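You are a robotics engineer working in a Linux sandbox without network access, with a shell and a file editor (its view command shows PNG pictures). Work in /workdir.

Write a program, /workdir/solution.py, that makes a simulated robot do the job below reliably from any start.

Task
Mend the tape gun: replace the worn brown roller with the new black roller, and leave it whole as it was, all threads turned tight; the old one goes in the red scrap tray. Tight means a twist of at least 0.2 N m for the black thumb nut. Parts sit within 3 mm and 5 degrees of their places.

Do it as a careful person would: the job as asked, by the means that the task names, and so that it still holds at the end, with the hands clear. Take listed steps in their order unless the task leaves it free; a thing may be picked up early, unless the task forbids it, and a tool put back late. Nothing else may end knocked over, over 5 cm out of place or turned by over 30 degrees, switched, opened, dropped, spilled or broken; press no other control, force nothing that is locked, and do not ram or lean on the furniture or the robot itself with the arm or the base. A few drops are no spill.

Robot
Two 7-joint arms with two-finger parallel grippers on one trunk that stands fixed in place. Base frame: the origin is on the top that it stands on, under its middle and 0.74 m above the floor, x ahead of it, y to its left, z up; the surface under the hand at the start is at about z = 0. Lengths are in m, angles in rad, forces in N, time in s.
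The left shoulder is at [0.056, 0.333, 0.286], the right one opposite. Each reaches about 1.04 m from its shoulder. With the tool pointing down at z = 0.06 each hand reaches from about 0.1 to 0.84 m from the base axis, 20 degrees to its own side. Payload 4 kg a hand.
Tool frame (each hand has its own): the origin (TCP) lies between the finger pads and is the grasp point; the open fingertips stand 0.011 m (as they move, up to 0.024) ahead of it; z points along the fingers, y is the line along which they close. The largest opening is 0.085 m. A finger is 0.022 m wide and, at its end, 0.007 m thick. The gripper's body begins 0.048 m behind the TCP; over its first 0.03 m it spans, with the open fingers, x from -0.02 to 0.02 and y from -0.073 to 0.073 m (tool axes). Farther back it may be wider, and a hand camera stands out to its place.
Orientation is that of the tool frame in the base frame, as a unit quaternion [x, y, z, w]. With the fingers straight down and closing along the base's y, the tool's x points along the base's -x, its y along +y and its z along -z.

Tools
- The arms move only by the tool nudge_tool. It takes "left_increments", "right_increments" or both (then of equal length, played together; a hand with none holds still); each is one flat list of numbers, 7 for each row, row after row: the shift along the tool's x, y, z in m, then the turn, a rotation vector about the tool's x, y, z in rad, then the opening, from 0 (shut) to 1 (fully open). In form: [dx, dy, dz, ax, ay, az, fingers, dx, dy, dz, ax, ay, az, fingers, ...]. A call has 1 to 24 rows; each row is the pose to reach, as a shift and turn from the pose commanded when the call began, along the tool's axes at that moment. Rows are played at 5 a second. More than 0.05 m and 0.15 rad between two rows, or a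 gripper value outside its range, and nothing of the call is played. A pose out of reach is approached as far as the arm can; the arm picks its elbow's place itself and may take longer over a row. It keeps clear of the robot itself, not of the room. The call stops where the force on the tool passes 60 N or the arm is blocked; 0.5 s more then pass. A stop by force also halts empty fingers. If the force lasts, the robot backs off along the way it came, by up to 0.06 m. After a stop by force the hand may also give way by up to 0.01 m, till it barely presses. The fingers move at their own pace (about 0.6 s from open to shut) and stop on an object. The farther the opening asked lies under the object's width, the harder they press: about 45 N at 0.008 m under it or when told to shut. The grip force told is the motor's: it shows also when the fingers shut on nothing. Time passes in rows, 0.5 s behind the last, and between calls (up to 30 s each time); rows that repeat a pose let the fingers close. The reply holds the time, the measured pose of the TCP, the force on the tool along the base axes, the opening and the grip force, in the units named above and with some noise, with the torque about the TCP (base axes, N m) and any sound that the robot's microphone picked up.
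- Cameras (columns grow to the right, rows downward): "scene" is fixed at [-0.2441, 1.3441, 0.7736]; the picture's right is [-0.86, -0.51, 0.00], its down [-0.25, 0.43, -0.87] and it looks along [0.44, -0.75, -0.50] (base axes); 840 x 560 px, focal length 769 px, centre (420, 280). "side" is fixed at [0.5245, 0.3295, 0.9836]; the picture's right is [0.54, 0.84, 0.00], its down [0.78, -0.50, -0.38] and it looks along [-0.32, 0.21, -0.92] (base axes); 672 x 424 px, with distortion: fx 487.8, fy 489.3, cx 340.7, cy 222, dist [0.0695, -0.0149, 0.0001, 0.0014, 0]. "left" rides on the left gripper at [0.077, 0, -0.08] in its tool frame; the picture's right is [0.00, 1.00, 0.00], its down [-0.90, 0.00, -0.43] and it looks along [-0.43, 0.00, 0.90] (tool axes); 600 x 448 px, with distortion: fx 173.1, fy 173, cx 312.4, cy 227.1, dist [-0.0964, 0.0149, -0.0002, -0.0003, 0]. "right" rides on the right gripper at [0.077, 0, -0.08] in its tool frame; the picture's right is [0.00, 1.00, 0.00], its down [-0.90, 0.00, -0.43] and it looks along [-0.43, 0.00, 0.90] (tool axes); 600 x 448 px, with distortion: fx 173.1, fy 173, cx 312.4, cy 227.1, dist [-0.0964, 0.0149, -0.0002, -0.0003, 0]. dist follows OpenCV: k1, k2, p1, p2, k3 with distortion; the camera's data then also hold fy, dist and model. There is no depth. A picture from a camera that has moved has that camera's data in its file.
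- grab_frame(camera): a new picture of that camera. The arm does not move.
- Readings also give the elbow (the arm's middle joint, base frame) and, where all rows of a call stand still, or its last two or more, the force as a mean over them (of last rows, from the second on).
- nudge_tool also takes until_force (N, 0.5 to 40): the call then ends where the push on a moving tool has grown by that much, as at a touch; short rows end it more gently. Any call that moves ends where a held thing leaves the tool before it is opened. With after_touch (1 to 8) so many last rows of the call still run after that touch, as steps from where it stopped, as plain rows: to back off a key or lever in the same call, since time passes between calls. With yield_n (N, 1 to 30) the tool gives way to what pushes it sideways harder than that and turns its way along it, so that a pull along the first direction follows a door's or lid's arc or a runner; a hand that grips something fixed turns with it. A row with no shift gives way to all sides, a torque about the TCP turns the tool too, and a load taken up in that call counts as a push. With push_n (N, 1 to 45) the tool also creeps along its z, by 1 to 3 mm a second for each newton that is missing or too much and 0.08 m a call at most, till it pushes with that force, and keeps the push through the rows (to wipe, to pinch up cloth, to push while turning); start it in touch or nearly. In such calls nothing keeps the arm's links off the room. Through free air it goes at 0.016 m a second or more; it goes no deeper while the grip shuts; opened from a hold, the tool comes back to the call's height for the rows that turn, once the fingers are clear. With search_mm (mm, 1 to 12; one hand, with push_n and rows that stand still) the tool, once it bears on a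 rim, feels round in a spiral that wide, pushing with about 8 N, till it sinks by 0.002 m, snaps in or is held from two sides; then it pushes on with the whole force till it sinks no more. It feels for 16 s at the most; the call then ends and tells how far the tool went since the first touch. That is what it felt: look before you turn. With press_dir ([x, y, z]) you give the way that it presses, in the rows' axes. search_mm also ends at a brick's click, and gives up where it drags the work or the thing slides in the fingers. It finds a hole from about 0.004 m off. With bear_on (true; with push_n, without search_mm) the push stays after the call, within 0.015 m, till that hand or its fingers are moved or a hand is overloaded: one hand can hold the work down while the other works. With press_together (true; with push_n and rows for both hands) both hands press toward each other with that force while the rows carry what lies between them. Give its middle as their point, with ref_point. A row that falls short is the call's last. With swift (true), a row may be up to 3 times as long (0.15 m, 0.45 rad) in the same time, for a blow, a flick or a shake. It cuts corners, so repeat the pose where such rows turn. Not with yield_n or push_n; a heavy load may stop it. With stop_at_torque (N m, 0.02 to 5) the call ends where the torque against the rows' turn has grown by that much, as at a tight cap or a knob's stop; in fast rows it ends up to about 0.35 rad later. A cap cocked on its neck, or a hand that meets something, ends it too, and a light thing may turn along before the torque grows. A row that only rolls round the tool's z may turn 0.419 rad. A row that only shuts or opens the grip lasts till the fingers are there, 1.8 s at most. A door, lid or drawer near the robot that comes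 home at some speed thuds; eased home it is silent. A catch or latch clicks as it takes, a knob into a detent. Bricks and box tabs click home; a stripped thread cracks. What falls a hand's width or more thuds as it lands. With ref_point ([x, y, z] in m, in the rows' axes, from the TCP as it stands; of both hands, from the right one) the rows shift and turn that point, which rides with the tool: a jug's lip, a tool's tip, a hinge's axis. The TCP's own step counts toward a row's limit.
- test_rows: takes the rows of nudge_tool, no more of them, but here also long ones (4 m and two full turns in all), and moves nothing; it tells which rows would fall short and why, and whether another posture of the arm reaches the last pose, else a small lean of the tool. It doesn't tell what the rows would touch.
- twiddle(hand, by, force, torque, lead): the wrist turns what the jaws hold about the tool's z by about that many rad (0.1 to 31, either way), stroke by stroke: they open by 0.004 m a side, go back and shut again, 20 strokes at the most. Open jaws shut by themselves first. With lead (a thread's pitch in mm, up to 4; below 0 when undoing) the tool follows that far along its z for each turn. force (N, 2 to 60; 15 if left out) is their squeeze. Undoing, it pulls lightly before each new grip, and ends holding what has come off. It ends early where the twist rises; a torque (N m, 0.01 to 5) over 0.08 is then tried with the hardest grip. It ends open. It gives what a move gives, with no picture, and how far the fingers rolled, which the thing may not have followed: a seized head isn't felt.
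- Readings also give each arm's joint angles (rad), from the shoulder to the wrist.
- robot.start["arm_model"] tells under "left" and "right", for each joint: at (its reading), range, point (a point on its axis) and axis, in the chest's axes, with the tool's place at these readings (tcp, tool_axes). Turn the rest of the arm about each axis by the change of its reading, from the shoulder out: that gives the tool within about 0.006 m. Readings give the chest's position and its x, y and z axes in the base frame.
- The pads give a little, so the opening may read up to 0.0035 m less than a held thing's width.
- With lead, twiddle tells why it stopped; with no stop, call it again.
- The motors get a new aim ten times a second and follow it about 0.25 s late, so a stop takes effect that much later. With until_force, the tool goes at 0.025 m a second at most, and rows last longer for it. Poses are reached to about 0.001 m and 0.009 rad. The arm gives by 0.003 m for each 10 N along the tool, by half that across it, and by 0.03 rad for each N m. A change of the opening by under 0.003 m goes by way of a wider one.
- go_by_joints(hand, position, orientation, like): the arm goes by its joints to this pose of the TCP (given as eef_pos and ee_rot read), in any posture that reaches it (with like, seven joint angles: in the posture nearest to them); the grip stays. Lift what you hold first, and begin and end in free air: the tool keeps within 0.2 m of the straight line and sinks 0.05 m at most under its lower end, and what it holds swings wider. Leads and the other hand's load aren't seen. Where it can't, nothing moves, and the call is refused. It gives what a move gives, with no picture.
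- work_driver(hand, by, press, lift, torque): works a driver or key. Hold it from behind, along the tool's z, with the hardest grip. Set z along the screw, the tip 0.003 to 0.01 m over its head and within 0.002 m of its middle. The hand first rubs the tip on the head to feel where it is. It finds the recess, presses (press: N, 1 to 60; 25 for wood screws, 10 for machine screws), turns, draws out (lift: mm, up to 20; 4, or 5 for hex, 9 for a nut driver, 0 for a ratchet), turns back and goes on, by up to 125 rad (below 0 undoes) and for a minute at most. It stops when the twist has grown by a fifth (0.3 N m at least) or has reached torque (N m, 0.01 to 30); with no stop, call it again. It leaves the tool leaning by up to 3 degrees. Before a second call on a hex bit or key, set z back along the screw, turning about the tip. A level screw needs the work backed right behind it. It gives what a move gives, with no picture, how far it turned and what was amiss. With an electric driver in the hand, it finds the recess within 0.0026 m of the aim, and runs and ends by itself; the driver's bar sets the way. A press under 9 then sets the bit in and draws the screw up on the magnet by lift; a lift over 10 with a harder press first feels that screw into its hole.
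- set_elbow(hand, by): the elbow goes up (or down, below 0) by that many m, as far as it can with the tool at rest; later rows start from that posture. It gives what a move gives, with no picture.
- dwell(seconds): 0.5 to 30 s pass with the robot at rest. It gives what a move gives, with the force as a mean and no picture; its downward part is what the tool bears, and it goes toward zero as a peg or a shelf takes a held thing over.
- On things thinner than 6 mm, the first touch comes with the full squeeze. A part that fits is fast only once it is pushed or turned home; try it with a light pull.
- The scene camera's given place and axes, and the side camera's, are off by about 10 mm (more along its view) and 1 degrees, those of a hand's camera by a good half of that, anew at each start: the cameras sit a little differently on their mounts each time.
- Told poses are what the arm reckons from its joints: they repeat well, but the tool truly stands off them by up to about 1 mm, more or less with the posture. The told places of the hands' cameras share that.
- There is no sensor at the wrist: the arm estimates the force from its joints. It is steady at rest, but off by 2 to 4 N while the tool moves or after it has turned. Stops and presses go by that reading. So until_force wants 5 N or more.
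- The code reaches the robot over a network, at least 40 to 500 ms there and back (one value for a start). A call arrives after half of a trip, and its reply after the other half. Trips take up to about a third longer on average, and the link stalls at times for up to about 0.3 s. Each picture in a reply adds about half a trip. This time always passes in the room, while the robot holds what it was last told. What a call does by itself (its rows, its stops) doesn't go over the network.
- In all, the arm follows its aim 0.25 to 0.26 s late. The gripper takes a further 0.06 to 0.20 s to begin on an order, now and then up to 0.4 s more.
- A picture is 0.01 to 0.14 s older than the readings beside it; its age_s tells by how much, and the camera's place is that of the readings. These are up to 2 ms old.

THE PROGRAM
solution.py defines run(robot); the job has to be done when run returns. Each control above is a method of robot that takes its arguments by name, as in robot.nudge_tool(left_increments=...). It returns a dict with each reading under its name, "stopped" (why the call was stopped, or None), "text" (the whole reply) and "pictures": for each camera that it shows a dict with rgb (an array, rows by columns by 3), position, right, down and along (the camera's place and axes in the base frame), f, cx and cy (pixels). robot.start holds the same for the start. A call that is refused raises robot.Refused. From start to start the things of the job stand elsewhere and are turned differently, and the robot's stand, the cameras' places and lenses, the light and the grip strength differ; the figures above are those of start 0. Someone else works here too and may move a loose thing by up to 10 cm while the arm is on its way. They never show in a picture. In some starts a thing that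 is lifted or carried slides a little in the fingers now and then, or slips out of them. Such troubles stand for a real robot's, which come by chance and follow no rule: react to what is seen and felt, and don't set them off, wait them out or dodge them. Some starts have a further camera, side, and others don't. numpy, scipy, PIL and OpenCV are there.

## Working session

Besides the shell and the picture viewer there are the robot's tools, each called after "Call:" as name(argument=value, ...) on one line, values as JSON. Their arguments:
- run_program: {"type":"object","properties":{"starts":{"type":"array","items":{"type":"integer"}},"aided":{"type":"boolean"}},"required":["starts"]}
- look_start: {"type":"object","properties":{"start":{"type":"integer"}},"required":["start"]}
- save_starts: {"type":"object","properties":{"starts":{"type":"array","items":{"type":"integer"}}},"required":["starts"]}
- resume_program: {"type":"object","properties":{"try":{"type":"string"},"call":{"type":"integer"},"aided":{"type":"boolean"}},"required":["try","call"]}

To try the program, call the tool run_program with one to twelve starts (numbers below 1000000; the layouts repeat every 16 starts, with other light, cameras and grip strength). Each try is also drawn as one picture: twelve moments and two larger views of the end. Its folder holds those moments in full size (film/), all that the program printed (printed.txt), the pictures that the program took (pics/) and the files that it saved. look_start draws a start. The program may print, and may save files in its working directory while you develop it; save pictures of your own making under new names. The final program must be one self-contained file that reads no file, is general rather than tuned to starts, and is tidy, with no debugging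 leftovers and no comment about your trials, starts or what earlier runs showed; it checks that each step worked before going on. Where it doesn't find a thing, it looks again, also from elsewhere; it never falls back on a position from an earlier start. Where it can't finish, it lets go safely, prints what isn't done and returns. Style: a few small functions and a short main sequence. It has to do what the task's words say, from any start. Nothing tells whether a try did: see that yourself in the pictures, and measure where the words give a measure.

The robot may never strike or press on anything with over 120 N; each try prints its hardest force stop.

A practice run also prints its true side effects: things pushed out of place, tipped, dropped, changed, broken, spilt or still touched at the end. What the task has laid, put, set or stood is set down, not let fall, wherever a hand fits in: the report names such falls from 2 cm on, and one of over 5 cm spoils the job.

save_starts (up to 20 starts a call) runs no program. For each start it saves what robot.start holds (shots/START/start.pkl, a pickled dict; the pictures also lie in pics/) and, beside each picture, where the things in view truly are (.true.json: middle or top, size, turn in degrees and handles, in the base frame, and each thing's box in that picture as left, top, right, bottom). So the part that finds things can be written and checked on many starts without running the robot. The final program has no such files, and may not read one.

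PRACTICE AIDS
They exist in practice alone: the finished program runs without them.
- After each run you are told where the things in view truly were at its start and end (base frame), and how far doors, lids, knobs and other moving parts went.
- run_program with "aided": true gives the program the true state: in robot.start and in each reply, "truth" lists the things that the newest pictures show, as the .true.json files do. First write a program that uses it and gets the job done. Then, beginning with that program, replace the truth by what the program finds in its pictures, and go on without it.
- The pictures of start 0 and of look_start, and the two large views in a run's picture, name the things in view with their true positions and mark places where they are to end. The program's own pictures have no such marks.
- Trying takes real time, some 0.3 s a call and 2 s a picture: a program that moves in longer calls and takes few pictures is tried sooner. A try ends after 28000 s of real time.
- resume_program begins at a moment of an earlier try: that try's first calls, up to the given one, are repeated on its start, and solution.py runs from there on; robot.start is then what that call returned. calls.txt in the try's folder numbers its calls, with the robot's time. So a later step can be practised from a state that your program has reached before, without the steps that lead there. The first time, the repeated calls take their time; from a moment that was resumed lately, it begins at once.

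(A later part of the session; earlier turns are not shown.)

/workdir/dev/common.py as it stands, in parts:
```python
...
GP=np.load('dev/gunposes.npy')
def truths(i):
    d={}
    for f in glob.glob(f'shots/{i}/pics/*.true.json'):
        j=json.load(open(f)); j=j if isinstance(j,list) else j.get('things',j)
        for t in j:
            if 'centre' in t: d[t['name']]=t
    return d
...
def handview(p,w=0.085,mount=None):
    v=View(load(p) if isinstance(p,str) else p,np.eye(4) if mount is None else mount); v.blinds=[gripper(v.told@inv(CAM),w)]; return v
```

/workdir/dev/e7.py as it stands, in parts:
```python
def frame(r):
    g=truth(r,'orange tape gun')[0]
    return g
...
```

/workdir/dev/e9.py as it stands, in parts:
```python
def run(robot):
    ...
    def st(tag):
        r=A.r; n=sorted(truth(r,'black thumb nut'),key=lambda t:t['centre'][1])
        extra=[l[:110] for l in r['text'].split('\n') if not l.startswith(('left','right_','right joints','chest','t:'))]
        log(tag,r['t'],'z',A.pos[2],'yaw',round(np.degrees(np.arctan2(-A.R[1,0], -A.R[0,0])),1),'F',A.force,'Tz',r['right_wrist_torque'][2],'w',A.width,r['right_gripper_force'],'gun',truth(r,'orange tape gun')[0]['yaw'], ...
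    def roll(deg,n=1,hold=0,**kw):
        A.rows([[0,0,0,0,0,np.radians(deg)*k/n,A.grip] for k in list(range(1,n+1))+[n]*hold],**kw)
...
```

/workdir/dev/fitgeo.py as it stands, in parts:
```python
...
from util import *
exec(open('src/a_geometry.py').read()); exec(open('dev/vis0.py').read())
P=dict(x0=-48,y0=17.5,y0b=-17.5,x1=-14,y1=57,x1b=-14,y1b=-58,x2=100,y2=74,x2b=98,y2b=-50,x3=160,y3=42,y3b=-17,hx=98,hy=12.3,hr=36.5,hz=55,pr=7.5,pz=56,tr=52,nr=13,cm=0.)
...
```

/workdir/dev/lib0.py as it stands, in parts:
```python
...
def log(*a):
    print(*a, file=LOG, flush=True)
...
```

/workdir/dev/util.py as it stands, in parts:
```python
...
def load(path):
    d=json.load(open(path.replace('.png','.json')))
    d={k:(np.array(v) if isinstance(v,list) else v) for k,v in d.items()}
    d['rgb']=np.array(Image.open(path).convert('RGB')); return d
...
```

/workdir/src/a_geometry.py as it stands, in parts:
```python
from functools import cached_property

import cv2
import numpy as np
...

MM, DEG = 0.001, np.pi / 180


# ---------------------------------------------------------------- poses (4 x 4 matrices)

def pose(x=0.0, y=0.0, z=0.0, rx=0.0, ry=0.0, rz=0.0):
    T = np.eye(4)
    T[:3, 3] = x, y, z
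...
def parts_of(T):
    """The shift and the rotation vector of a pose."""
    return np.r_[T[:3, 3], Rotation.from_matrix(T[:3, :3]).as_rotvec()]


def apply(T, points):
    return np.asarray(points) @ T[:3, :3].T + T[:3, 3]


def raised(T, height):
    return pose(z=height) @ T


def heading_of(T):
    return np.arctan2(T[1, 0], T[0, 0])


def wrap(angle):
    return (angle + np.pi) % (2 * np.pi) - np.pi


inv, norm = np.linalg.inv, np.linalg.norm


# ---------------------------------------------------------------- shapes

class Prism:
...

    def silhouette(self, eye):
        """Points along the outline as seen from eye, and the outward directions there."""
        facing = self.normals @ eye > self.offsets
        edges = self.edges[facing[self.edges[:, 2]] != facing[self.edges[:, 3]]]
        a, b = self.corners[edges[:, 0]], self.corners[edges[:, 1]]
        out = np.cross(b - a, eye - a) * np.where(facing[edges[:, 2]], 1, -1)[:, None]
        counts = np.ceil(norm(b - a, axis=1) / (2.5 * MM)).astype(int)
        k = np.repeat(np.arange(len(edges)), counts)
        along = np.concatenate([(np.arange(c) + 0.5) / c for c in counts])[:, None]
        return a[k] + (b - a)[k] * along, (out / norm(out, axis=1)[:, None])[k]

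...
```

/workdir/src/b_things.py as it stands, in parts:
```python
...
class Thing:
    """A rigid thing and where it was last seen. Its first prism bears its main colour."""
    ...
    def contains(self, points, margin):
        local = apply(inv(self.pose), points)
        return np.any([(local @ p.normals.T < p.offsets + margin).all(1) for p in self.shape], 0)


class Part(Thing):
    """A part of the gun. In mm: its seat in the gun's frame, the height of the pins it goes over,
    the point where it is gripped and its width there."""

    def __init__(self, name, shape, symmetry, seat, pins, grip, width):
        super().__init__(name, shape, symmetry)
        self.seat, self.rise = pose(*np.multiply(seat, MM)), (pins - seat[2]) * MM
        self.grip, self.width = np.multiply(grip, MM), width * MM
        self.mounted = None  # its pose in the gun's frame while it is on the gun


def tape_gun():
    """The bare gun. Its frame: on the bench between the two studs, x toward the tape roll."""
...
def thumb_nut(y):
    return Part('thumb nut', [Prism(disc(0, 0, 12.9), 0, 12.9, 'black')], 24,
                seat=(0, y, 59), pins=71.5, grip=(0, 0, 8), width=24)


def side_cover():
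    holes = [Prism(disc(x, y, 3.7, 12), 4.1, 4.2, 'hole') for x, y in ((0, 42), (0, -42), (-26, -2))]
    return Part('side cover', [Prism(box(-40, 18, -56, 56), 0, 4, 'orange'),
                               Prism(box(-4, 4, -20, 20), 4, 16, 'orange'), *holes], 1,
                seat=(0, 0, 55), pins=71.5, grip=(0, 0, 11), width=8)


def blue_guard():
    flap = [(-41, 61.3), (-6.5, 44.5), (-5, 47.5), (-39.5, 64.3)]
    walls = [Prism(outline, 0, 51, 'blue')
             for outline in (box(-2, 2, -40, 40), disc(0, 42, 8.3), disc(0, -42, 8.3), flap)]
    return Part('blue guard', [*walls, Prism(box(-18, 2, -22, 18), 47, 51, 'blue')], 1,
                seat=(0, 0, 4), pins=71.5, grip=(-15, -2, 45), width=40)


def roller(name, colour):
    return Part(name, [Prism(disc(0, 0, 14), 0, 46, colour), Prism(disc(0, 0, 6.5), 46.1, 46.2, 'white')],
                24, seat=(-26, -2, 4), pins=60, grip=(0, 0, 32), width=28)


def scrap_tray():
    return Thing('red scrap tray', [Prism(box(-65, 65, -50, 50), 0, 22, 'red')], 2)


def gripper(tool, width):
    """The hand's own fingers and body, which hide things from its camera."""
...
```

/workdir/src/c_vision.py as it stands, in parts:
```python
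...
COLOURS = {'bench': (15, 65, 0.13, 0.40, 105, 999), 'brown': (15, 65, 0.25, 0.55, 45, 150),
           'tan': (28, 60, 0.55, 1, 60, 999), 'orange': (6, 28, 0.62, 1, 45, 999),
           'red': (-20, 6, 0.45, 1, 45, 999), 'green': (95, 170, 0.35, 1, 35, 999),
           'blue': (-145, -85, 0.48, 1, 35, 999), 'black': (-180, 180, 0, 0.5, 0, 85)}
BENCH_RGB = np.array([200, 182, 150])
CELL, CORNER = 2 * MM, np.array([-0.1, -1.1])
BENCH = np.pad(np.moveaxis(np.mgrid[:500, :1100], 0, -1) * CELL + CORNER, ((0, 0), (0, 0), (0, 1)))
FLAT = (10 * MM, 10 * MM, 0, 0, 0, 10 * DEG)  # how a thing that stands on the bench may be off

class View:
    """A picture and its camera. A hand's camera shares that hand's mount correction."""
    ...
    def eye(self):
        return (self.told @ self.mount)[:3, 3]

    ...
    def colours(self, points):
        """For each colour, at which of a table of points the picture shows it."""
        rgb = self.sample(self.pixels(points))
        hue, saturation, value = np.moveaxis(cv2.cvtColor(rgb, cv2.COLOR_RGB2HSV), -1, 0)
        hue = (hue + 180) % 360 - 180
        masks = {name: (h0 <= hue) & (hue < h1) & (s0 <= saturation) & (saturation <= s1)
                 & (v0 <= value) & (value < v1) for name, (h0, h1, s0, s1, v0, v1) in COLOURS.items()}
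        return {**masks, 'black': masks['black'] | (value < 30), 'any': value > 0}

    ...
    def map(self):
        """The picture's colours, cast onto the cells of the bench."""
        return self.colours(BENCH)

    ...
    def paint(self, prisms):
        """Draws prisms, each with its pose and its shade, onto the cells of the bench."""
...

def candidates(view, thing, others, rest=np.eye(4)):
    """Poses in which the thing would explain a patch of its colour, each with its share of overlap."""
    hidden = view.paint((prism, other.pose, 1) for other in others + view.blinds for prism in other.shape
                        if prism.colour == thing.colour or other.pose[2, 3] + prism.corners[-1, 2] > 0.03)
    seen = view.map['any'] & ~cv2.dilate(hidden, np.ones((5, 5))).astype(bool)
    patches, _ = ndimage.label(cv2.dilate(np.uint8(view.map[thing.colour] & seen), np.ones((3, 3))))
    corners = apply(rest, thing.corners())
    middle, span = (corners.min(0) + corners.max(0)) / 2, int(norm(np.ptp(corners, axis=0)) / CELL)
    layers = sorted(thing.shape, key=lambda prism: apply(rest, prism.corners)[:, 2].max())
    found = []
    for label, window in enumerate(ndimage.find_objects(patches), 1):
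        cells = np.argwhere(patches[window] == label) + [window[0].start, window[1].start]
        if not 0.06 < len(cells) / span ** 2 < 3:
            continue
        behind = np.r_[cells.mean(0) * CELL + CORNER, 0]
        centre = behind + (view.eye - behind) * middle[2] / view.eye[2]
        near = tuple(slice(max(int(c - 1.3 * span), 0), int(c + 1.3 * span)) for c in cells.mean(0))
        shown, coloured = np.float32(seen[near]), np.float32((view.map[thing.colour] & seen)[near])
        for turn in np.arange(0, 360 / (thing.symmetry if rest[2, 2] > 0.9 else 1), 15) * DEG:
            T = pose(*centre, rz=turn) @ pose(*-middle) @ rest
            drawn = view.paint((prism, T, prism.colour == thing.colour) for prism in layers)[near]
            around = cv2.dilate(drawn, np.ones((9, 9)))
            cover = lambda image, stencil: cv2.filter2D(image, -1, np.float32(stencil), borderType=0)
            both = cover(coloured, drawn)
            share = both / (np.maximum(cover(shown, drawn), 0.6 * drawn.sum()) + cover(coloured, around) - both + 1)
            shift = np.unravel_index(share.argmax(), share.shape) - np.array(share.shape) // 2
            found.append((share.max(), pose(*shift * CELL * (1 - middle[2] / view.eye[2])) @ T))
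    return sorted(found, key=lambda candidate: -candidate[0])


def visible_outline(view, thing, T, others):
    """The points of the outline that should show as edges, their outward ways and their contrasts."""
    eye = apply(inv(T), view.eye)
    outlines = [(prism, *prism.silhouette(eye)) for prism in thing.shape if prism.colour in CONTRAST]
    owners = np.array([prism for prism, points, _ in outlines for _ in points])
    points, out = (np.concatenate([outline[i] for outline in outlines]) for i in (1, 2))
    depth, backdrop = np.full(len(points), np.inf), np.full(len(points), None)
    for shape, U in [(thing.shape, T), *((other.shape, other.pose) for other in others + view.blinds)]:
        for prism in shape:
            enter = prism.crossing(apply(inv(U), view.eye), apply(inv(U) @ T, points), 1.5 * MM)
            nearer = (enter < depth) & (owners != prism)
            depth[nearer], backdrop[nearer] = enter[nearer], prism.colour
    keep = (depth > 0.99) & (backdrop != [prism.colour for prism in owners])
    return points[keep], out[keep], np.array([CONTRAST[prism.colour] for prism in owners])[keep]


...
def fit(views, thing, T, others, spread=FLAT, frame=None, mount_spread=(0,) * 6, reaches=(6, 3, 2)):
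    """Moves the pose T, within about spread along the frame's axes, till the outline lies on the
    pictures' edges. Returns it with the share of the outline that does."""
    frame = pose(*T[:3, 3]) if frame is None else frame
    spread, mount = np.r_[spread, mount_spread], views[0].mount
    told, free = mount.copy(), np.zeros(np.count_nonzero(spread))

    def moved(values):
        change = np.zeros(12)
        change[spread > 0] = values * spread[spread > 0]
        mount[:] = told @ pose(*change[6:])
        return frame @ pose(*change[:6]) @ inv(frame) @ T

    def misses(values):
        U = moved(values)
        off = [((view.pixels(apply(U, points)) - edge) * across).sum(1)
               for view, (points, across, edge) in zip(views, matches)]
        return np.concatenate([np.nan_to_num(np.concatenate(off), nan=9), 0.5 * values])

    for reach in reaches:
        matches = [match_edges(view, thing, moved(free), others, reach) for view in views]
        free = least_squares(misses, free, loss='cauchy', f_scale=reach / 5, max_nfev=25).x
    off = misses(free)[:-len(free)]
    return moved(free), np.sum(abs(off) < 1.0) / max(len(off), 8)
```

```bash
cd /workdir && python - <<'E'
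s=open('src/a_geometry.py').read()
s=s.replace("from functools import cached_property\n","import copy\nfrom functools import cached_property\n")
s=s.replace('''    def silhouette(self, eye):''','''    def shifted(self, shift):
        twin = copy.copy(self)
        twin.corners, twin.offsets = self.corners + shift, self.offsets + self.normals @ shift
        return twin

    def silhouette(self, eye):''')
s=s.replace('''MM, DEG = 0.001, np.pi / 180
''','''MM, DEG = 0.001, np.pi / 180
inv, norm = np.linalg.inv, np.linalg.norm


class Trouble(Exception):
    """A step did not go as expected; it is begun again from what is seen then."""
''')
s=s.replace('''inv, norm = np.linalg.inv, np.linalg.norm


# ---------------------------------------------------------------- shapes''','''def nearby(T, limit):
    """The pose shifted about the bench by up to limit, the least shift first."""
    steps = np.arange(-limit, limit + MM, 10 * MM)
    return (pose(x, y) @ T for x, y in sorted(((x, y) for x in steps for y in steps), key=norm))


# ---------------------------------------------------------------- shapes''')
open('src/a_geometry.py','w').write(s)

s=open('src/b_things.py').read()
s=s.replace('''    the point where it is gripped and its width there."""

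    def __init__(self, name, shape, symmetry, seat, pins, grip, width):''','''    the point where it is gripped, its width there and the length of its thread."""

    def __init__(self, name, shape, symmetry, seat, pins, grip, width, thread=0):''')
s=s.replace("self.grip, self.width = np.multiply(grip, MM), width * MM","self.grip, self.width, self.thread = np.multiply(grip, MM), width * MM, thread * MM")
s=s.replace("""'black')], 24,
                seat=(0, y, 59), pins=71.5, grip=(0, 0, 8), width=24)""","""'black')], 8,
                seat=(0, y, 59), pins=71.5, grip=(0, 0, 8.5), width=24, thread=5.7)""")
s=s.replace("grip=(0, 0, 11)","grip=(0, 0, 13)").replace("grip=(-15, -2, 45)","grip=(-15, -2, 46)")
open('src/b_things.py','w').write(s)

s=open('src/c_vision.py').read()
a=s.index('def candidates'); b=s.index('def visible_outline')
s=s[:a]+'''def grown(mask, cells):
    return cv2.dilate(np.uint8(mask), np.ones((2 * cells + 1,) * 2)) > 0


def overlap(mask, stencil):
    """How many cells of the mask the stencil covers, for each shift of the stencil."""
    return cv2.filter2D(np.float32(mask), -1, np.float32(stencil), borderType=cv2.BORDER_CONSTANT)


def candidates(view, thing, others, rest=np.eye(4)):
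    """Poses, resting as given, in which the thing would explain a patch of its colour; with scores."""
    hidden = view.paint((prism, other.pose, 1) for other in others + view.blinds for prism in other.shape
                        if prism.colour == thing.colour or other.pose[2, 3] + prism.corners[-1, 2] > 0.03)
    seen = view.map['any'] & ~grown(hidden, 2)
    clutter = seen & ~np.any([view.map[colour] for colour in GROUNDS if colour != thing.colour], 0)
    patches, _ = ndimage.label(grown(view.map[thing.colour] & seen, 1))
    corners = apply(rest, thing.corners())
    middle, span = (corners.min(0) + corners.max(0)) / 2, norm(np.ptp(corners, axis=0)) / CELL
    layers = sorted(thing.shape, key=lambda prism: apply(rest, prism.corners)[:, 2].max())
    shades = {colour: shade for shade, colour in enumerate({prism.colour for prism in layers}, 1)}
    for label, window in enumerate(ndimage.find_objects(patches), 1):
        cells = np.argwhere(patches[window] == label) + [window[0].start, window[1].start]
        if not 0.05 < len(cells) / span ** 2 < 3:
            continue
        behind = np.r_[cells.mean(0) * CELL + CORNER, 0]
        centre = behind + (view.eye - behind) * middle[2] / view.eye[2]
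        near = tuple(slice(max(int(cell - span), 0), int(cell + span)) for cell in cells.mean(0))
        for turn in np.arange(0, 360 / (thing.symmetry if rest[2, 2] > 0.9 else 1), 15) * DEG:
            T = pose(*centre, rz=turn) @ pose(*-middle) @ rest
            drawn = view.paint((prism, T, shades[prism.colour]) for prism in layers)[near]
            alike = sum(overlap(view.map[colour][near] & seen[near], drawn == shade)
                        for colour, shade in shades.items() if colour in view.map)
            shown = np.maximum(overlap(seen[near], drawn > 0), 0.7 * np.count_nonzero(drawn))
            score = alike / (1 + shown + overlap(clutter[near], grown(drawn, 5) & (drawn == 0)))
            shift = np.unravel_index(score.argmax(), score.shape) - np.array(score.shape) // 2
            yield score.max(), pose(*shift * CELL * (1 - middle[2] / view.eye[2])) @ T


def floor_under(view, thing, T):
    """The height that a thing stands at: that of the bench, or of a tray's floor or the gun's plate."""
    corners = apply(T, thing.corners())
    around = view.colours((corners * 1.3 - corners.mean(0) * 0.3)[None] * [1, 1, 0])
    higher = sum(around[colour].sum() for colour in ('red', 'green', 'orange') if colour != thing.colour)
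    return 4 * MM if higher > around['bench'].sum() else 0.0


'''+s[b:]
s=s.replace("BENCH_RGB = np","GROUNDS = 'bench', 'brown', 'red', 'green', 'orange'  # what a thing can stand on; shade looks brown\nBENCH_RGB = np")
s=s.replace("""        return {**masks, 'black': masks['black'] | (value < 30), 'any': value > 0}""","""        black = masks['black'] | (value < 30)
        return {**masks, 'black': black, 'dark': black, 'any': value > 0}""")
open('src/c_vision.py','w').write(s)
E
cat > src/d_hand.py <<'E'

# ---------------------------------------------------------------- a hand

HIGH, LOOKOUT = 0.15, 0.33  # heights of the TCP for carrying and for looking around
PAD = 18 * MM  # how far ahead of the TCP a thing is gripped


def facing(point, heading, lean=0.0):
    """The tool gripping a point from above, its camera toward heading and raised by lean."""
    return pose(*point, rz=heading) @ pose(ry=-lean) @ pose(rx=np.pi) @ pose(z=-PAD)


def at_height(T, height):
    return raised(T, max(height - T[2, 3], 0))


class Hand:
    def __init__(self, robot, side):
        self.robot, self.side, self.sign = robot, side, 1 if side == 'left' else -1
        self.shoulder = np.array([0.06, 0.33 * self.sign, 0.286])
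        self.reply, self.opening = robot.start, 0.085
        self.mount = np.eye(4)  # how the camera truly sits, against what is told
        self.part, self.hold = None, None  # what it carries, and that part's pose in the tool frame

    def reading(self, name):
        return self.reply[f'{self.side}_{name}']

    @property
    def pose(self):
        return pose(*self.reading('eef_pos'), *Rotation.from_quat(self.reading('ee_rot')).as_rotvec())

    def view(self):
        picture = self.robot.grab_frame(camera=self.side)['pictures'][self.side]
        return View(picture, self.mount, [gripper(self.pose, self.reading('width'))])

    def bearing(self, T):
        x, y = T[:2, 3] - self.shoulder[:2]
        return np.arctan2(y, x)

    def slack(self, tool):
        """By about how much a tool pose is in reach and clear of the other arm and the mast."""
        stretch = norm(apply(tool, [0, 0, -0.3095]) - self.shoulder)
        body = apply(tool, [[0, 0, -0.08], [0.04, 0, -0.1], [0, 0, -0.3]])[:, :2]
        from_arm = norm(body - self.shoulder[:2] * [1, -1], axis=1) - [0.12, 0.13, 0.12]
        from_mast = norm(body, axis=1) - [0.075, 0.1, 0.075]
        return min(stretch - 0.245, 0.725 - stretch, *from_arm, *from_mast)

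    def rows(self, steps):
        numbers = [[*parts_of(step), np.clip(opening / 0.085, 0, 1)] for step, opening in steps]
        return {f'{self.side}_increments': np.ravel(numbers).tolist()}

    def can_reach(self, tool):
        steps = [(inv(self.pose) @ T, 0.04) for T in (*self.route(tool), tool)]
        return 'fall short' not in self.robot.test_rows(**self.rows(steps))['text']

    def play(self, steps, **options):
        """Plays rows, each a change of pose and an opening, and checks what the hand carries."""
        self.reply = self.robot.nudge_tool(**self.rows(steps), **options)
        self.opening = steps[-1][1]
        part = self.part
        if part:
            part.pose = self.pose @ self.hold
            if self.reading('width') < part.width - 4 * MM:
                self.part = None
                raise Trouble(f'the {part.name} slipped out of the fingers')

    def move(self, *targets, step=0.04, **options):
        """Goes straight through the targets. False if a touch that was asked for ended it."""
        for _ in range(6):
            start = here = self.pose
            path = []
            for index, target in enumerate(targets):
                change = parts_of(inv(here) @ target)
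                count = int(max(norm(change[:3]) / step, norm(change[3:]) / 0.14)) + 1
                path += [(index, here @ pose(*change * (k + 1) / count)) for k in range(count)]
                here = target
            self.play([(inv(start) @ T, self.opening) for _, T in path[:24]], **options)
            if 'out of reach' in self.reply['text'] or self.reply['stopped'] and not options:
                raise Trouble(f'the {self.side} hand did not get where it was sent')
            if self.reply['stopped'] or len(path) <= 24:
                return not self.reply['stopped']
            targets = targets[path[24][0]:]
        raise Trouble(f'the {self.side} hand makes no headway')

    def route(self, tool):
        """The way to above a tool pose: over everything on the bench, and round the robot."""
        start, end = at_height(self.pose, HIGH), at_height(tool, HIGH)
        halfway = start @ pose(*parts_of(inv(start) @ end) / 2)
        least = min(self.slack(start), self.slack(end), 0.01) - MM
        return start, next((T for T in nearby(halfway, 0.1) if self.slack(T) > least), halfway), end

    def travel(self, tool):
        self.move(*self.route(tool))

    def swing(self, tool):
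        """Goes by the joints, high over the bench, into a plain elbow-up posture."""
        top = at_height(self.pose, 0.38)
        self.move(next((T for T in nearby(top, 0.2) if self.slack(T) > 0), top))
        bearing, turn = -self.sign * self.bearing(tool), -self.sign * heading_of(tool)
        self.reply = self.robot.go_by_joints(
            hand=self.side, position=tool[:3, 3].tolist(),
            orientation=Rotation.from_matrix(tool[:3, :3]).as_quat().tolist(),
            like=[float(bearing), 0.5, 0.0, 1.4, 0.0, 1.2, float(wrap(turn - bearing))])

    def fingers(self, opening):
        self.play([(np.eye(4), opening)])

    def let_go(self):
        self.part = None
        self.fingers(self.reading('width') + 10 * MM)

    def twist(self):
        """The torque about the vertical, at rest."""
        return self.reading('wrist_torque')[2]

E
cat > src/e_bench.py <<'E'

# ---------------------------------------------------------------- what is where on the bench

class Bench:
    def __init__(self, robot):
        self.robot, self.hands, self.hand = robot, [Hand(robot, 'left'), Hand(robot, 'right')], None
        self.gun, self.tray = tape_gun(), scrap_tray()
        self.nuts, self.cover, self.guard = [thumb_nut(42), thumb_nut(-42)], side_cover(), blue_guard()
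        self.old, self.new = roller('worn roller', 'brown'), roller('new roller', 'black')
        self.parts = [*self.nuts, self.cover, self.guard, self.old, self.new]
        for part in self.parts[:-1]:
            part.mounted = part.seat
        self.slid = np.eye(4)  # how the robot has slid the gun from its place
        self.headroom = None  # for each cell, how far it is from anything tall

    def others(self, thing):
        return [t for t in (self.gun, *self.parts) if t is not thing and t.pose is not None]

    def whole_gun(self):
        return Thing(self.gun.name, self.gun.shape + [
            prism.shifted(part.mounted[:3, 3])
            for part in self.parts if part.mounted is not None for prism in part.shape])

    def note(self, thing, T):
        thing.pose = T
        for part in self.parts:
            if part.mounted is not None:
                part.pose = self.gun.pose @ part.mounted

    def fixed_views(self):
        for camera in ('scene', 'side'):
            if camera in self.robot.start['pictures']:
                yield View(self.robot.grab_frame(camera=camera)['pictures'][camera])

    def vantage(self, x=0.03, y=0.0, z=LOOKOUT, heading=0):
        """A tool pose in reach near a place in the gun's frame."""
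        tool = self.gun.pose @ facing((x, y, z - PAD), heading * DEG)
        return next((T for T in nearby(tool, 0.3) if self.hand.slack(T) > 0.025), tool)

    def overview(self, *place):
        self.hand.travel(self.vantage(*place))
        return self.hand.view()

    def wider_views(self):
        for place in ((0.03, 0), (0, 0.25), (0, -0.25), (0.1, 0.1, LOOKOUT, 90), (0.1, -0.45)):
            if self.hand.can_reach(self.vantage(*place)):
                yield self.overview(*place)
        yield from self.fixed_views()

    def track(self, view, thing, T, reaches=(6, 3, 2)):
        """Fits a thing that stands near T to a view. Returns the share of its outline seen, and its pose."""
        if thing in self.parts:
            T = raised(T, floor_under(view, thing, T) - apply(T, thing.corners())[:, 2].min())
        turns = thing.symmetry <= 2 or T[2, 2] < 0.9
        return fit([view], thing, T, self.others(thing), (*FLAT[:5], FLAT[5] * turns), reaches=reaches)

    def search(self, view, thing):
        """Looks for a thing all over a view. True if it was found."""
        model, others, rests = thing, self.others(thing), [np.eye(4)]
        if thing is self.gun:
            model, others = self.whole_gun(), [part for part in others if part.mounted is None]
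        elif thing in self.parts and thing is not self.cover:
            rests += [pose(ry=90 * DEG), pose(ry=-90 * DEG)][:1 if thing.symmetry > 1 else 2]
        found = sorted((c for rest in rests for c in candidates(view, model, others, rest)), key=first)
        fits = [(score, *self.track(view, thing, T, (10, 5, 3, 2))) for score, T in found[-4:] if score > 0.45]
        fits = [(score + share, T) for score, share, T in fits if share > SEEN]
        if fits:
            self.note(thing, max(fits, key=first)[1])
        return bool(fits)

    def find(self, thing, *views):
        """Searches these views for a thing, then views from elsewhere."""
        thing.pose = thing.pose if thing is self.gun else None
        for group in (views, self.wider_views()):
            if any(self.search(view, thing) for view in group):
                return
        raise Trouble(f'the {thing.name} is nowhere to be seen')

    def look(self, thing):
        """Measures a thing, and what the hand holds, from where the hand is. Returns the view."""
        hand, view, before = self.hand, self.hand.view(), thing.pose
        if hand.part:
            self.look_in_hand(view)
        share, T = self.track(view, thing, before)
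        if share > SEEN:
            self.note(thing, T)
        else:
            self.find(thing, view)
        if norm((thing.pose - before)[:3, 3]) > 15 * MM or not np.allclose(hand.pose, view.blinds[0].pose):
            raise Trouble(f'the {thing.name} is not where it was')
        return view

    def look_in_hand(self, view):
        hand, part = self.hand, self.hand.part
        for scale, reaches in ((1, (4, 2, 2)), (4, (14, 8, 4, 2))):
            spread = scale * np.array([MM, 0, 1.5 * MM, 0, 3 * DEG, 0])
            share, T = fit([view], part, part.pose, self.others(part), spread, hand.pose @ pose(z=PAD),
                           reaches=reaches)
            if share > SEEN:
                part.pose, hand.hold = T, inv(hand.pose) @ T
                return

    def use(self, hand):
        """Swings the other hand aside and this one over the gun, and calibrates its camera on the gun."""
        idle, = (other for other in self.hands if other is not hand)
        away = heading_of(self.gun.pose) + idle.sign * 75 * DEG
        idle.swing(pose(*idle.shoulder[:2], rz=away) @ facing((0.45, 0, 0.36), 0))
        self.hand = hand
        hand.swing(self.vantage())
        hand.fingers(0.036)
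        views = [hand.view()]
        self.find(self.gun, *views)
        across = np.sign(wrap(hand.bearing(self.gun.pose) - heading_of(self.gun.pose)))
        for x, y, z, heading in ((0.05, -0.03, 0.22, 60), (0.07, -0.03, HIGH, 130), (0, -0.02, HIGH, 90),
                                 (-0.01, 0, HIGH, 0)):
            if hand.can_reach(self.vantage(x, y * across, z, heading * across)):
                views.append(self.overview(x, y * across, z, heading * across))
                share, T = fit(views, self.whole_gun(), self.gun.pose, [], FLAT,
                               mount_spread=[8 * MM] * 3 + [DEG] * 3, reaches=(12, 8, 4, 2))
                self.note(self.gun, T)
        if len(views) < 3 or share < SEEN:
            hand.mount[:], self.hand = np.eye(4), None
            raise Trouble('the views of the tape gun do not agree')

    def room(self, without=None):
        """Looks around and returns, for each cell, how far it is from anything that is not bare bench."""
        view = self.overview()
        bare = view.map['bench'] | view.map['brown']
        if without:
            bare |= grown(view.paint((prism, self.gun.pose, 1) for prism in without.shape), 4)
        tall = ~np.any([view.map[colour] for colour in COLOURS], 0) & ~view.paint(
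            (prism, other.pose, 1) for other in self.others(None) for prism in other.shape).astype(bool)
        self.headroom = ndimage.distance_transform_edt(~ndimage.binary_opening(tall, iterations=5)) * CELL
        return ndimage.distance_transform_edt(~ndimage.binary_opening(~bare)) * CELL

E
cat > src/f_job.py <<'E'

# ---------------------------------------------------------------- choosing how to hold things

LEANS = np.array([0, 12, -12, 24, -24, 45, -45]) * DEG
STROKE = 90 * DEG  # the cover's rib leaves the fingers little more room than this round a nut


def easiest(bench, hand, tools, part=None):
    """Those of the tool poses that the hand should manage, the easiest and clearest first."""
    def cost(tool):
        total = abs(wrap(heading_of(tool) - 0.8 * hand.bearing(tool)))
        if part:
            corners = np.array([prism.corners for prism in gripper(tool, part.width + 12 * MM).shape[:4]])
            points = apply(tool, (corners[:, :, None] + corners[:, None]).reshape(-1, 3) / 2)
            total += sum(other.contains(points, 4 * MM).sum() for other in bench.others(part)) / 4
        if bench.headroom is not None:
            total += 2 * (at_cells(bench.headroom, apply(tool, [[0.09, 0, -0.08]]))[0] < 0.02)
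        return total

    fair = [T for T in tools if T[2, 2] < -0.65 and abs(T[2, 1]) < 0.15 and hand.slack(T) > 0
            and hand.slack(at_height(T, HIGH)) > -8 * MM]
    return sorted(fair, key=cost)


def turned(part, T):
    """The poses in which the part would stand just as well as at T."""
    return [T @ pose(rz=k * 2 * np.pi / part.symmetry) for k in range(part.symmetry)]


def grips(bench, hand, part, goal):
    """Tool poses in the part's frame with which the hand can take it and bring it to the goal."""
    count = max(part.symmetry, 2)
    for lean in LEANS[:5 if part.pose[2, 2] > 0.9 else 7]:
        tools = [part.pose @ facing(part.grip, k * 2 * np.pi / count, lean) for k in range(count)]
        for tool in easiest(bench, hand, tools, part)[:4]:
            grip = inv(part.pose) @ tool
            if goal is None or easiest(bench, hand, [T @ grip for T in turned(part, goal)]):
                yield grip


def hand_for(bench, part, goal):
    """The hand that can bring the part to the goal, by choice the one at work; None if neither can."""
    hands = sorted(bench.hands, key=lambda hand: hand is not bench.hand)
    return next((hand for hand in hands if next(grips(bench, hand, part, goal), None) is not None), None)


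def across(hand, gun_pose):
    """The heading in the gun's frame, along the cover's rib, that suits this hand."""
    return np.copysign(90 * DEG, wrap(hand.bearing(gun_pose) - heading_of(gun_pose)))


def work_slack(bench, hand, T):
    """By how much the hand could do all the work on a gun that stands at T."""
    grips = [(nut, swing) for nut in bench.nuts for swing in (-STROKE / 2, STROKE / 2)] + [(bench.old, 0)]
    tools = [T @ part.seat @ facing(part.grip, across(hand, T) + swing) for part, swing in grips]
    return min(min(hand.slack(tool), hand.slack(at_height(tool, HIGH))) for tool in tools)


def free_spot(bench, part, hands):
    """A pose on the bare bench, near the gun, where these hands can set the part down and take it."""
    room, corners = bench.room(), part.corners()
    middle = (corners.min(0) + corners.max(0))[:2] / 2
    needed = max(norm(corners[:, :2] - middle, axis=1).max() + 0.015, 0.055)
    spots = BENCH[::4, ::4][((room > needed) & (bench.headroom > 0.1))[::4, ::4]]
    for spot in sorted(spots, key=lambda spot: norm(spot - bench.gun.pose[:3, 3])):
        tools = [(hand, facing(spot + [0, 0, z], heading_of(bench.gun.pose) + heading))
                 for hand in hands for heading in (0, across(hand, bench.gun.pose)) for z in (0.01, HIGH)]
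        if min(hand.slack(tool) for hand, tool in tools) > 0.02:
            return pose(*spot, rz=heading_of(bench.gun.pose)) @ pose(*-middle)
    raise Trouble(f'there is no free place for the {part.name}')


# ---------------------------------------------------------------- handling

def reach_for(bench, thing, grip, width):
    """Closes in on a grip given in the thing's frame, looking on the way, and ends with the fingers round it."""
    hand = bench.hand
    hand.opening = width + 11 * MM
    hand.travel(thing.pose @ grip)
    for height in (30 * MM, 18 * MM):
        bench.look(thing)
        hand.move(raised(thing.pose @ grip, height), step=0.02)
    if not hand.move(thing.pose @ grip, step=4 * MM, until_force=8):
        if hand.pose[2, 3] > (thing.pose @ grip)[2, 3] + 3 * MM:
            raise Trouble(f'the fingers met something at the {thing.name}')


def take(bench, part, goal):
    """Picks the part up, with a hand and a grip that can bring it to the goal."""
    if bench.hand.part is part:
        return
    hand = hand_for(bench, part, goal)
    if hand is None:
        raise Trouble(f'the {part.name} is out of reach')
    if hand is not bench.hand:
        bench.use(hand)
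    grip = next((g for g in grips(bench, hand, part, goal) if hand.can_reach(part.pose @ g)), None)
    if grip is None:
        raise Trouble(f'the {part.name} is out of reach')
    if part.mounted is None:
        reach_for(bench, part, grip, part.width)
    else:
        reach_for(bench, bench.gun, part.mounted @ grip, part.width)
    hand.fingers(part.width - 9 * MM)
    if abs(hand.reading('width') - part.width) > 3 * MM:
        raise Trouble(f'the fingers did not close on the {part.name}')
    x, _, z, _, lean, _ = parts_of(inv(hand.pose) @ part.pose @ grip)
    hand.part, hand.hold = part, pose(x, 0, z, 0, lean, 0) @ inv(grip)
    if part.mounted is not None:
        draw_off(bench, part)
    hand.move(at_height(hand.pose, HIGH), step=0.02)


def draw_off(bench, part):
    """Draws the held part straight up off its pins, and sees that the gun stays behind."""
    hand, start = bench.hand, bench.hand.pose
    seat, part.mounted = part.mounted, None
    hand.move(raised(start, 7 * MM), step=2 * MM)
    share, T = fit([hand.view()], bench.gun, bench.gun.pose, bench.others(bench.gun),
                   [3 * MM] * 3 + [2 * DEG] * 3)
    if share > SEEN and (T @ seat)[2, 3] > seat[2, 3] + 4 * MM:
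        hand.move(start, step=2 * MM, until_force=8)
        hand.let_go()
        part.mounted = seat
        raise Trouble(f'the {part.name} is still fast on the gun')
    hand.move(raised(start, part.rise + 4 * MM), step=5 * MM)


def carry(bench, goal):
    """Carries the held part to above the goal. Returns the turn about its z that it is to have there."""
    hand = bench.hand
    tools = easiest(bench, hand, [T @ inv(hand.hold) for T in turned(hand.part, goal)], hand.part)
    tool = next((T for T in tools[:8] if hand.can_reach(T)), None)
    if tool is None:
        raise Trouble(f'the {hand.part.name} cannot be brought to its place in this grip')
    hand.travel(tool)
    return inv(goal) @ tool @ hand.hold


def set_down(bench, goal):
    """Lowers the held part till it stands at the goal, lets go, and sees that it stands there."""
    hand, part = bench.hand, bench.hand.part
    tool = goal @ inv(hand.hold)
    hand.move(raised(tool, 50 * MM), step=0.02)
    hand.move(raised(tool, 6 * MM), step=5 * MM, until_force=10)
    hand.move(raised(tool, -5 * MM), step=MM, until_force=5)
    if part.pose[2, 3] > goal[2, 3] + 12 * MM:
        raise Trouble(f'the {part.name} met something on its way down')
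    hand.let_go()
    part.pose = goal
    hand.move(raised(hand.pose, 60 * MM), step=0.015)
    bench.look(part)


def feed(bench, seat):
    """Brings the held part over its pins and starts it on them; seat is in the gun's frame."""
    hand, part = bench.hand, bench.hand.part

    def tool(height):
        return raised(bench.gun.pose @ seat, part.rise + height) @ inv(hand.hold)

    for height in (5 * MM, 2.5 * MM):
        bench.look(bench.gun)
        hand.move(tool(height), step=5 * MM, until_force=10)
    hand.move(tool(0.5 * MM), until_force=10)
    hand.move(tool(-5 * MM), step=MM, until_force=5)
    if hand.pose[2, 3] > tool(-3 * MM)[2, 3]:
        hand.play([(np.eye(4), hand.opening)] * 2, push_n=8, search_mm=3,
                  press_dir=(-hand.pose[2, :3]).tolist())
    return hand.pose[2, 3] < tool(-3 * MM)[2, 3]


def slide_home(bench, seat):
    """Guides the held part down its pins. True if it got to its seat, or to the start of its thread."""
    hand, part = bench.hand, bench.hand.part
    for force in (6, 10, 15):
        if not part.thread:
            bench.look(bench.gun)
        home = raised(bench.gun.pose @ seat, part.thread) @ inv(hand.hold)
        down = raised(hand.pose, home[2, 3] - hand.pose[2, 3] - 1.5 * MM)
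        hand.move(down, step=2.5 * MM, until_force=force)
        if hand.pose[2, 3] < home[2, 3] + 2 * MM:
            return True
    return False


def height_on_gun(bench, part):
    """Looks, and returns how far a part on the gun stands above its seat."""
    view = bench.look(bench.gun)
    share, T = fit([view], part, part.pose, bench.others(part), (0.2 * MM, 0.2 * MM, 5 * MM, 0, 0, 0))
    if share < SEEN:
        raise Trouble(f'the {part.name} does not show in its place')
    part.mounted = raised(part.seat, T[2, 3] - part.seat[2, 3])
    return T[2, 3] - part.seat[2, 3]


def nut_grip(bench, nut, height, way):
    """The tool pose in the gun's frame at which a stroke begins; way is 1 to tighten, -1 to undo."""
    heading = across(bench.hand, bench.gun.pose) + way * STROKE / 2
    return raised(nut.seat, np.clip(height, 0, nut.thread)) @ facing(nut.grip, heading)


def spin(bench, nut, height, way, strokes):
    """Turns a nut that runs freely by some strokes, and returns its height afterwards."""
    hand = bench.hand
    hand.opening = nut.width + 7 * MM
    hand.move(bench.gun.pose @ nut_grip(bench, nut, height, way))
    rolls = [pose(z=way * k * 0.1 * MM, rz=way * k * STROKE / 4) for k in range(5)]
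    stroke = [(roll, nut.width - 3 * MM) for roll in rolls] + [(roll, hand.opening) for roll in rolls[::-1]]
    hand.play(stroke * strokes)
    if hand.reply['stopped']:
        raise Trouble('the hand was stopped while it turned a thumb nut')
    return height_on_gun(bench, nut)


def slide_gun(bench, goal):
    """Slides the gun over the bench by its handle."""
    hand, gun = bench.hand, bench.gun
    grip = facing((0.064, -0.086, 0.022), across(hand, gun.pose) + 8.3 * DEG)
    reach_for(bench, gun, grip, 0.036)
    before = gun.pose
    hand.fingers(0.02)
    hand.move(goal @ inv(gun.pose) @ hand.pose, step=5 * MM, until_force=20)
    hand.let_go()
    hand.move(at_height(hand.pose, HIGH))
    bench.slid = goal @ inv(before) @ bench.slid
    bench.note(gun, goal)
    bench.look(gun)


# ---------------------------------------------------------------- the steps of the job

def get_ready(bench):
    """Finds the gun, brings the better hand over it, and slides it into easy reach if need be."""
    gun = bench.gun
    if bench.hand is None:
        views = [*bench.fixed_views(), *(hand.view() for hand in bench.hands)]
        found = [c for view in views for c in candidates(view, bench.whole_gun(), [])]
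        score, T = max(found, key=first, default=(0, None))
        if score < 0.45:
            raise Trouble('the tape gun is nowhere to be seen')
        bench.note(gun, T)
        bench.use(max(bench.hands, key=lambda hand: work_slack(bench, hand, T)))
    if work_slack(bench, bench.hand, gun.pose) < -2 * MM and bench.hand.part is None:
        room, outline = bench.room(bench.whole_gun()), bench.whole_gun().corners()
        outline = np.r_[outline, *np.linspace(outline[:8], np.roll(outline[:8], 1, 0), 8)]
        for T in nearby(gun.pose, 0.15):
            way = np.concatenate(np.linspace(apply(gun.pose, outline), apply(T, outline), 6))
            if at_cells(room, way).min() > 5 * MM and work_slack(bench, bench.hand, T) > 8 * MM:
                return slide_gun(bench, T)
        raise Trouble('the tape gun cannot be brought within reach')


def unscrew(bench, nut):
    """Turns a nut off its thread: till it stands at the top and rises no more."""
    height = nut.mounted[2, 3] - nut.seat[2, 3]
    reach_for(bench, bench.gun, nut_grip(bench, nut, height, -1), nut.width)
    heights = [spin(bench, nut, height, -1, 1)]
    while len(heights) < 3 or heights[-3] < nut.thread - 0.9 * MM:
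        if len(heights) > 18:
            raise Trouble('a thumb nut does not come off its thread')
        heights.append(spin(bench, nut, heights[-1], -1, 2))


def set_aside(bench, part, hands=None):
    """Stands a part on a free place of the bench."""
    if part.pose is None:
        bench.find(part)
    goal = free_spot(bench, part, hands or [bench.hand])
    take(bench, part, goal)
    goal = goal @ carry(bench, goal)
    bench.look_in_hand(bench.hand.view())
    set_down(bench, goal)


def fetch(bench, part, goal):
    """Takes a part for the goal; first stands it up, or hands it over by way of the bench, if need be."""
    if part.pose is None:
        bench.find(part)
    if bench.hand.part is not part:
        if part.pose[2, 2] < 0.9:
            set_aside(bench, part, [hand_for(bench, part, None) or bench.hand])
        if hand_for(bench, part, goal) is None:
            set_aside(bench, part, bench.hands)
    take(bench, part, goal)


def scrap(bench, part):
    """Stands a part in the middle of the red tray."""
    tray, floor = bench.tray, pose(z=4 * MM)
    if tray.pose is None:
        bench.find(tray)
    fetch(bench, part, tray.pose @ floor)
    turn = carry(bench, tray.pose @ floor)
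    bench.look(tray)
    set_down(bench, tray.pose @ floor @ turn)


def put_on(bench, part):
    """Puts a part over its pins and down onto its seat; a nut, onto the start of its thread."""
    if part.mounted is None:
        fetch(bench, part, bench.gun.pose @ part.seat)
        seat = part.seat @ carry(bench, bench.gun.pose @ part.seat)
        if not (feed(bench, seat) and slide_home(bench, seat)):
            bench.hand.move(at_height(bench.hand.pose, HIGH), step=5 * MM)
            set_aside(bench, part)
            raise Trouble(f'the {part.name} does not go onto its pins')
        bench.hand.let_go()
        part.mounted = raised(part.seat, part.thread)
        bench.hand.move(at_height(bench.hand.pose, 0.115), step=0.01)
    if abs(height_on_gun(bench, part) - part.thread) > 2.5 * MM:
        raise Trouble(f'the {part.name} does not sit in its place')


def screw_down(bench, nut):
    """Runs a nut down its thread to just short of the cover."""
    reach_for(bench, bench.gun, nut_grip(bench, nut, nut.mounted[2, 3] - nut.seat[2, 3], 1), nut.width)
    height = height_on_gun(bench, nut)
    for _ in range(16):
        if height < 1.1 * MM:
            return
        height = spin(bench, nut, height, 1, 2)
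    raise Trouble('a thumb nut does not take its thread')


def tighten(bench, nut):
    """Turns a nut in small steps, pressing the gun onto the bench, till the twist that it bears is enough."""
    hand, gun = bench.hand, bench.gun
    for step in range(40):
        if step % 4 == 0:
            if norm((hand.pose - gun.pose @ nut_grip(bench, nut, 0, 1))[:3, 3]) > 4 * MM:
                reach_for(bench, gun, nut_grip(bench, nut, 0, 1), nut.width)
            hand.move(gun.pose @ nut_grip(bench, nut, 0.5 * MM, 1))
        before = heading_of(gun.pose)
        hand.fingers(0)
        hand.play([(pose(rz=max(k, 0) * STROKE / 40), 0) for k in range(-3, 11)],
                  push_n=30, bear_on=True)
        twist = hand.twist()
        hand.fingers(nut.width + 7 * MM)
        twist -= hand.twist()
        height = height_on_gun(bench, nut)
        follows = wrap(before - heading_of(gun.pose))
        log('TIGHT', step, round(twist, 2), round(follows / DEG, 1), round(height / MM, 2))
        if twist > 0.3 and height < MM or follows > 3 * DEG:
            return
    raise Trouble('a thumb nut does not get tight')


def put_back(bench):
    """Slides the gun back to its place, if it was slid."""
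    if not np.allclose(bench.slid, np.eye(4), atol=MM):
        slide_gun(bench, inv(bench.slid) @ bench.gun.pose)


def back_off(bench):
    """Lets go of anything that is not being carried, and rises clear."""
    hand = bench.hand
    if hand:
        if hand.part is None and hand.reading('gripper_force') > 2:
            hand.let_go()
        hand.move(at_height(hand.pose, HIGH), step=0.01)


def attempt(bench, step, *things):
    """Does a step, beginning it again after a trouble. True if it got done."""
    for _ in range(6):
        try:
            back_off(bench)
            if step is not put_back:
                get_ready(bench)
            step(bench, *things)
            return True
        except (Trouble, bench.robot.Refused) as trouble:
            print(f'{step.__name__}: {trouble}')
    return False


def run(robot):
    bench = Bench(robot)
    steps = [(step, nut) for nut in bench.nuts for step in (unscrew, set_aside)]
    steps += [(set_aside, bench.cover), (set_aside, bench.guard), (scrap, bench.old)]
    steps += [(put_on, part) for part in (bench.new, bench.guard, bench.cover)]
    steps += [(step, nut) for nut in bench.nuts for step in (put_on, screw_down, tighten)]
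    steps += [(put_back,)]
    while steps and attempt(bench, *steps[0]):
        steps.pop(0)
    for step, *things in steps:
        print('Not done:', step.__name__.replace('_', ' '), *(thing.name for thing in things))
    back_off(bench)
    bench.hand.travel(bench.vantage())
E
python - <<'E'
s=open('src/c_vision.py').read()
s=s.replace("Returns it with the share of the outline that does.","Returns the share of the outline that does, and the pose.")
s=s.replace("return moved(free), np.sum(abs(off) < 1.0) / max(len(off), 8)","return np.sum(abs(off) < 1.0) / max(len(off), 8), moved(free)")
s=s.replace("def grown(","""def at_cells(values, points):
    cells = np.clip((points[:, :2] - CORNER) / CELL, 0, np.array(values.shape) - 1).astype(int)
    return values[cells[:, 0], cells[:, 1]]


def grown(""")
s=s.replace("FLAT = (","SEEN = 0.55  # the share of a thing's outline that must show for it to count as seen\nFLAT = (")
open('src/c_vision.py','w').write(s)
s=open('src/a_geometry.py').read()
s=s.replace("from functools import cached_property\n","from functools import cached_property\nfrom operator import itemgetter\n").replace("inv, norm = np.linalg.inv, np.linalg.norm","inv, norm, first = np.linalg.inv, np.linalg.norm, itemgetter(0)")
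open('src/a_geometry.py','w').write(s)
s=open('src/d_hand.py').read()
s=s.replace("""                self.part = None
                raise""","""                self.part = part.pose = None
                raise""")
open('src/d_hand.py','w').write(s)
E
cat > dev/t1.py <<'E'
exec(open('dev/common.py').read())
class R: pass
for i in range(16):
    s=pickle.load(open(f'shots/{i}/start.pkl','rb')); tr=truths(i); line=f'{i:2d} '; R.start=s; b=Bench(R)
    V={c:(handview(p) if c in('left','right') else View(p)) for c,p in sorted(s['pictures'].items())}
    t0=time.time(); T=pose(GP[i,0],GP[i,1],rz=GP[i,2]); b.note(b.gun,T)
    for th,xy,o in ((b.whole_gun(),GP[i,:2],[]),(b.new,tr['new black roller']['centre'][:2],b.others(b.new))):
        line+='| '
        for c,v in V.items():
            f=sorted(candidates(v,th,o),key=first)[::-1]
            good=[x[0] for x in f if norm(x[1][:2,3]-xy)<0.05]; bad=[x[0] for x in f if norm(x[1][:2,3]-xy)>0.07]
            line+=f"{max(good+[0]):.2f}/{max(bad+[0]):.2f} "
    print(line,round(time.time()-t0,1),[round(work_slack(b,h,T)*1000) for h in b.hands])
E
python dev/t1.py
```

```text
 0 | 0.68/0.49 0.66/0.46 0.64/0.43 0.48/0.34 | 0.62/0.24 0.72/0.42 0.72/0.58 0.62/0.48  14.7 [-14, -184]
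 1 | 0.76/0.43 0.75/0.48 0.73/0.51 0.78/0.43 | 0.66/0.48 0.72/0.31 0.69/0.58 0.59/0.59  18.1 [-34, -2]
 2 | 0.59/0.45 0.58/0.32 0.73/0.44 0.78/0.49 | 0.65/0.46 0.71/0.31 0.74/0.62 0.69/0.46  13.9 [-22, 26]
 3 | 0.70/0.45 0.72/0.45 0.67/0.45 0.73/0.46 | 0.56/0.43 0.79/0.54 0.61/0.57 0.69/0.42  18.5 [-68, 17]
 4 | 0.67/0.43 0.66/0.47 0.70/0.48 0.70/0.48 | 0.00/0.46 0.37/0.36 0.00/0.68 0.61/0.51  18.5 [121, 65]
 5 | 0.70/0.48 0.68/0.44 0.72/0.46 0.75/0.44 | 0.59/0.42 0.69/0.56 0.55/0.71 0.65/0.57  19.3 [-110, -41]
 6 | 0.67/0.43 0.68/0.41 0.70/0.47 0.72/0.48 | 0.59/0.44 0.69/0.30 0.66/0.50 0.50/0.51  18.8 [31, 44]
 7 | 0.61/0.41 0.58/0.33 0.73/0.49 0.79/0.43 | 0.44/0.67 0.61/0.37 0.79/0.41 0.59/0.48  20.1 [-70, -18]
 8 | 0.61/0.41 0.71/0.40 0.72/0.43 0.76/0.44 | 0.48/0.53 0.67/0.43 0.65/0.40 0.69/0.56  17.0 [-112, -26]
 9 | 0.48/0.39 0.59/0.38 0.69/0.51 0.72/0.50 | 0.56/0.38 0.54/0.37 0.73/0.54 0.62/0.52  15.2 [-12, 37]
10 | 0.76/0.42 0.69/0.50 0.77/0.45 0.80/0.48 | 0.57/0.58 0.62/0.45 0.71/0.54 0.65/0.45  16.1 [-13, -178]
11 | 0.54/0.36 0.71/0.47 0.75/0.45 0.72/0.39 | 0.70/0.38 0.55/0.53 0.75/0.50 0.60/0.56  19.0 [5, 55]
12 | 0.66/0.46 0.61/0.41 0.65/0.44 0.70/0.42 | 0.74/0.64 0.62/0.19 0.74/0.69 0.54/0.43  16.9 [-6, 18]
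13 | 0.69/0.42 0.69/0.51 0.77/0.49 0.75/0.48 | 0.55/0.48 0.69/0.35 0.69/0.55 0.66/0.58  16.0 [29, 82]
14 | 0.73/0.40 0.71/0.42 0.71/0.49 0.64/0.38 | 0.56/0.53 0.09/0.58 0.00/0.50 0.65/0.45  14.3 [-50, -8]
15 | 0.67/0.38 0.72/0.47 0.72/0.53 0.71/0.45 | 0.66/0.48 0.69/0.30 0.69/0.49 0.67/0.43  19.6 [-25, 37]
```

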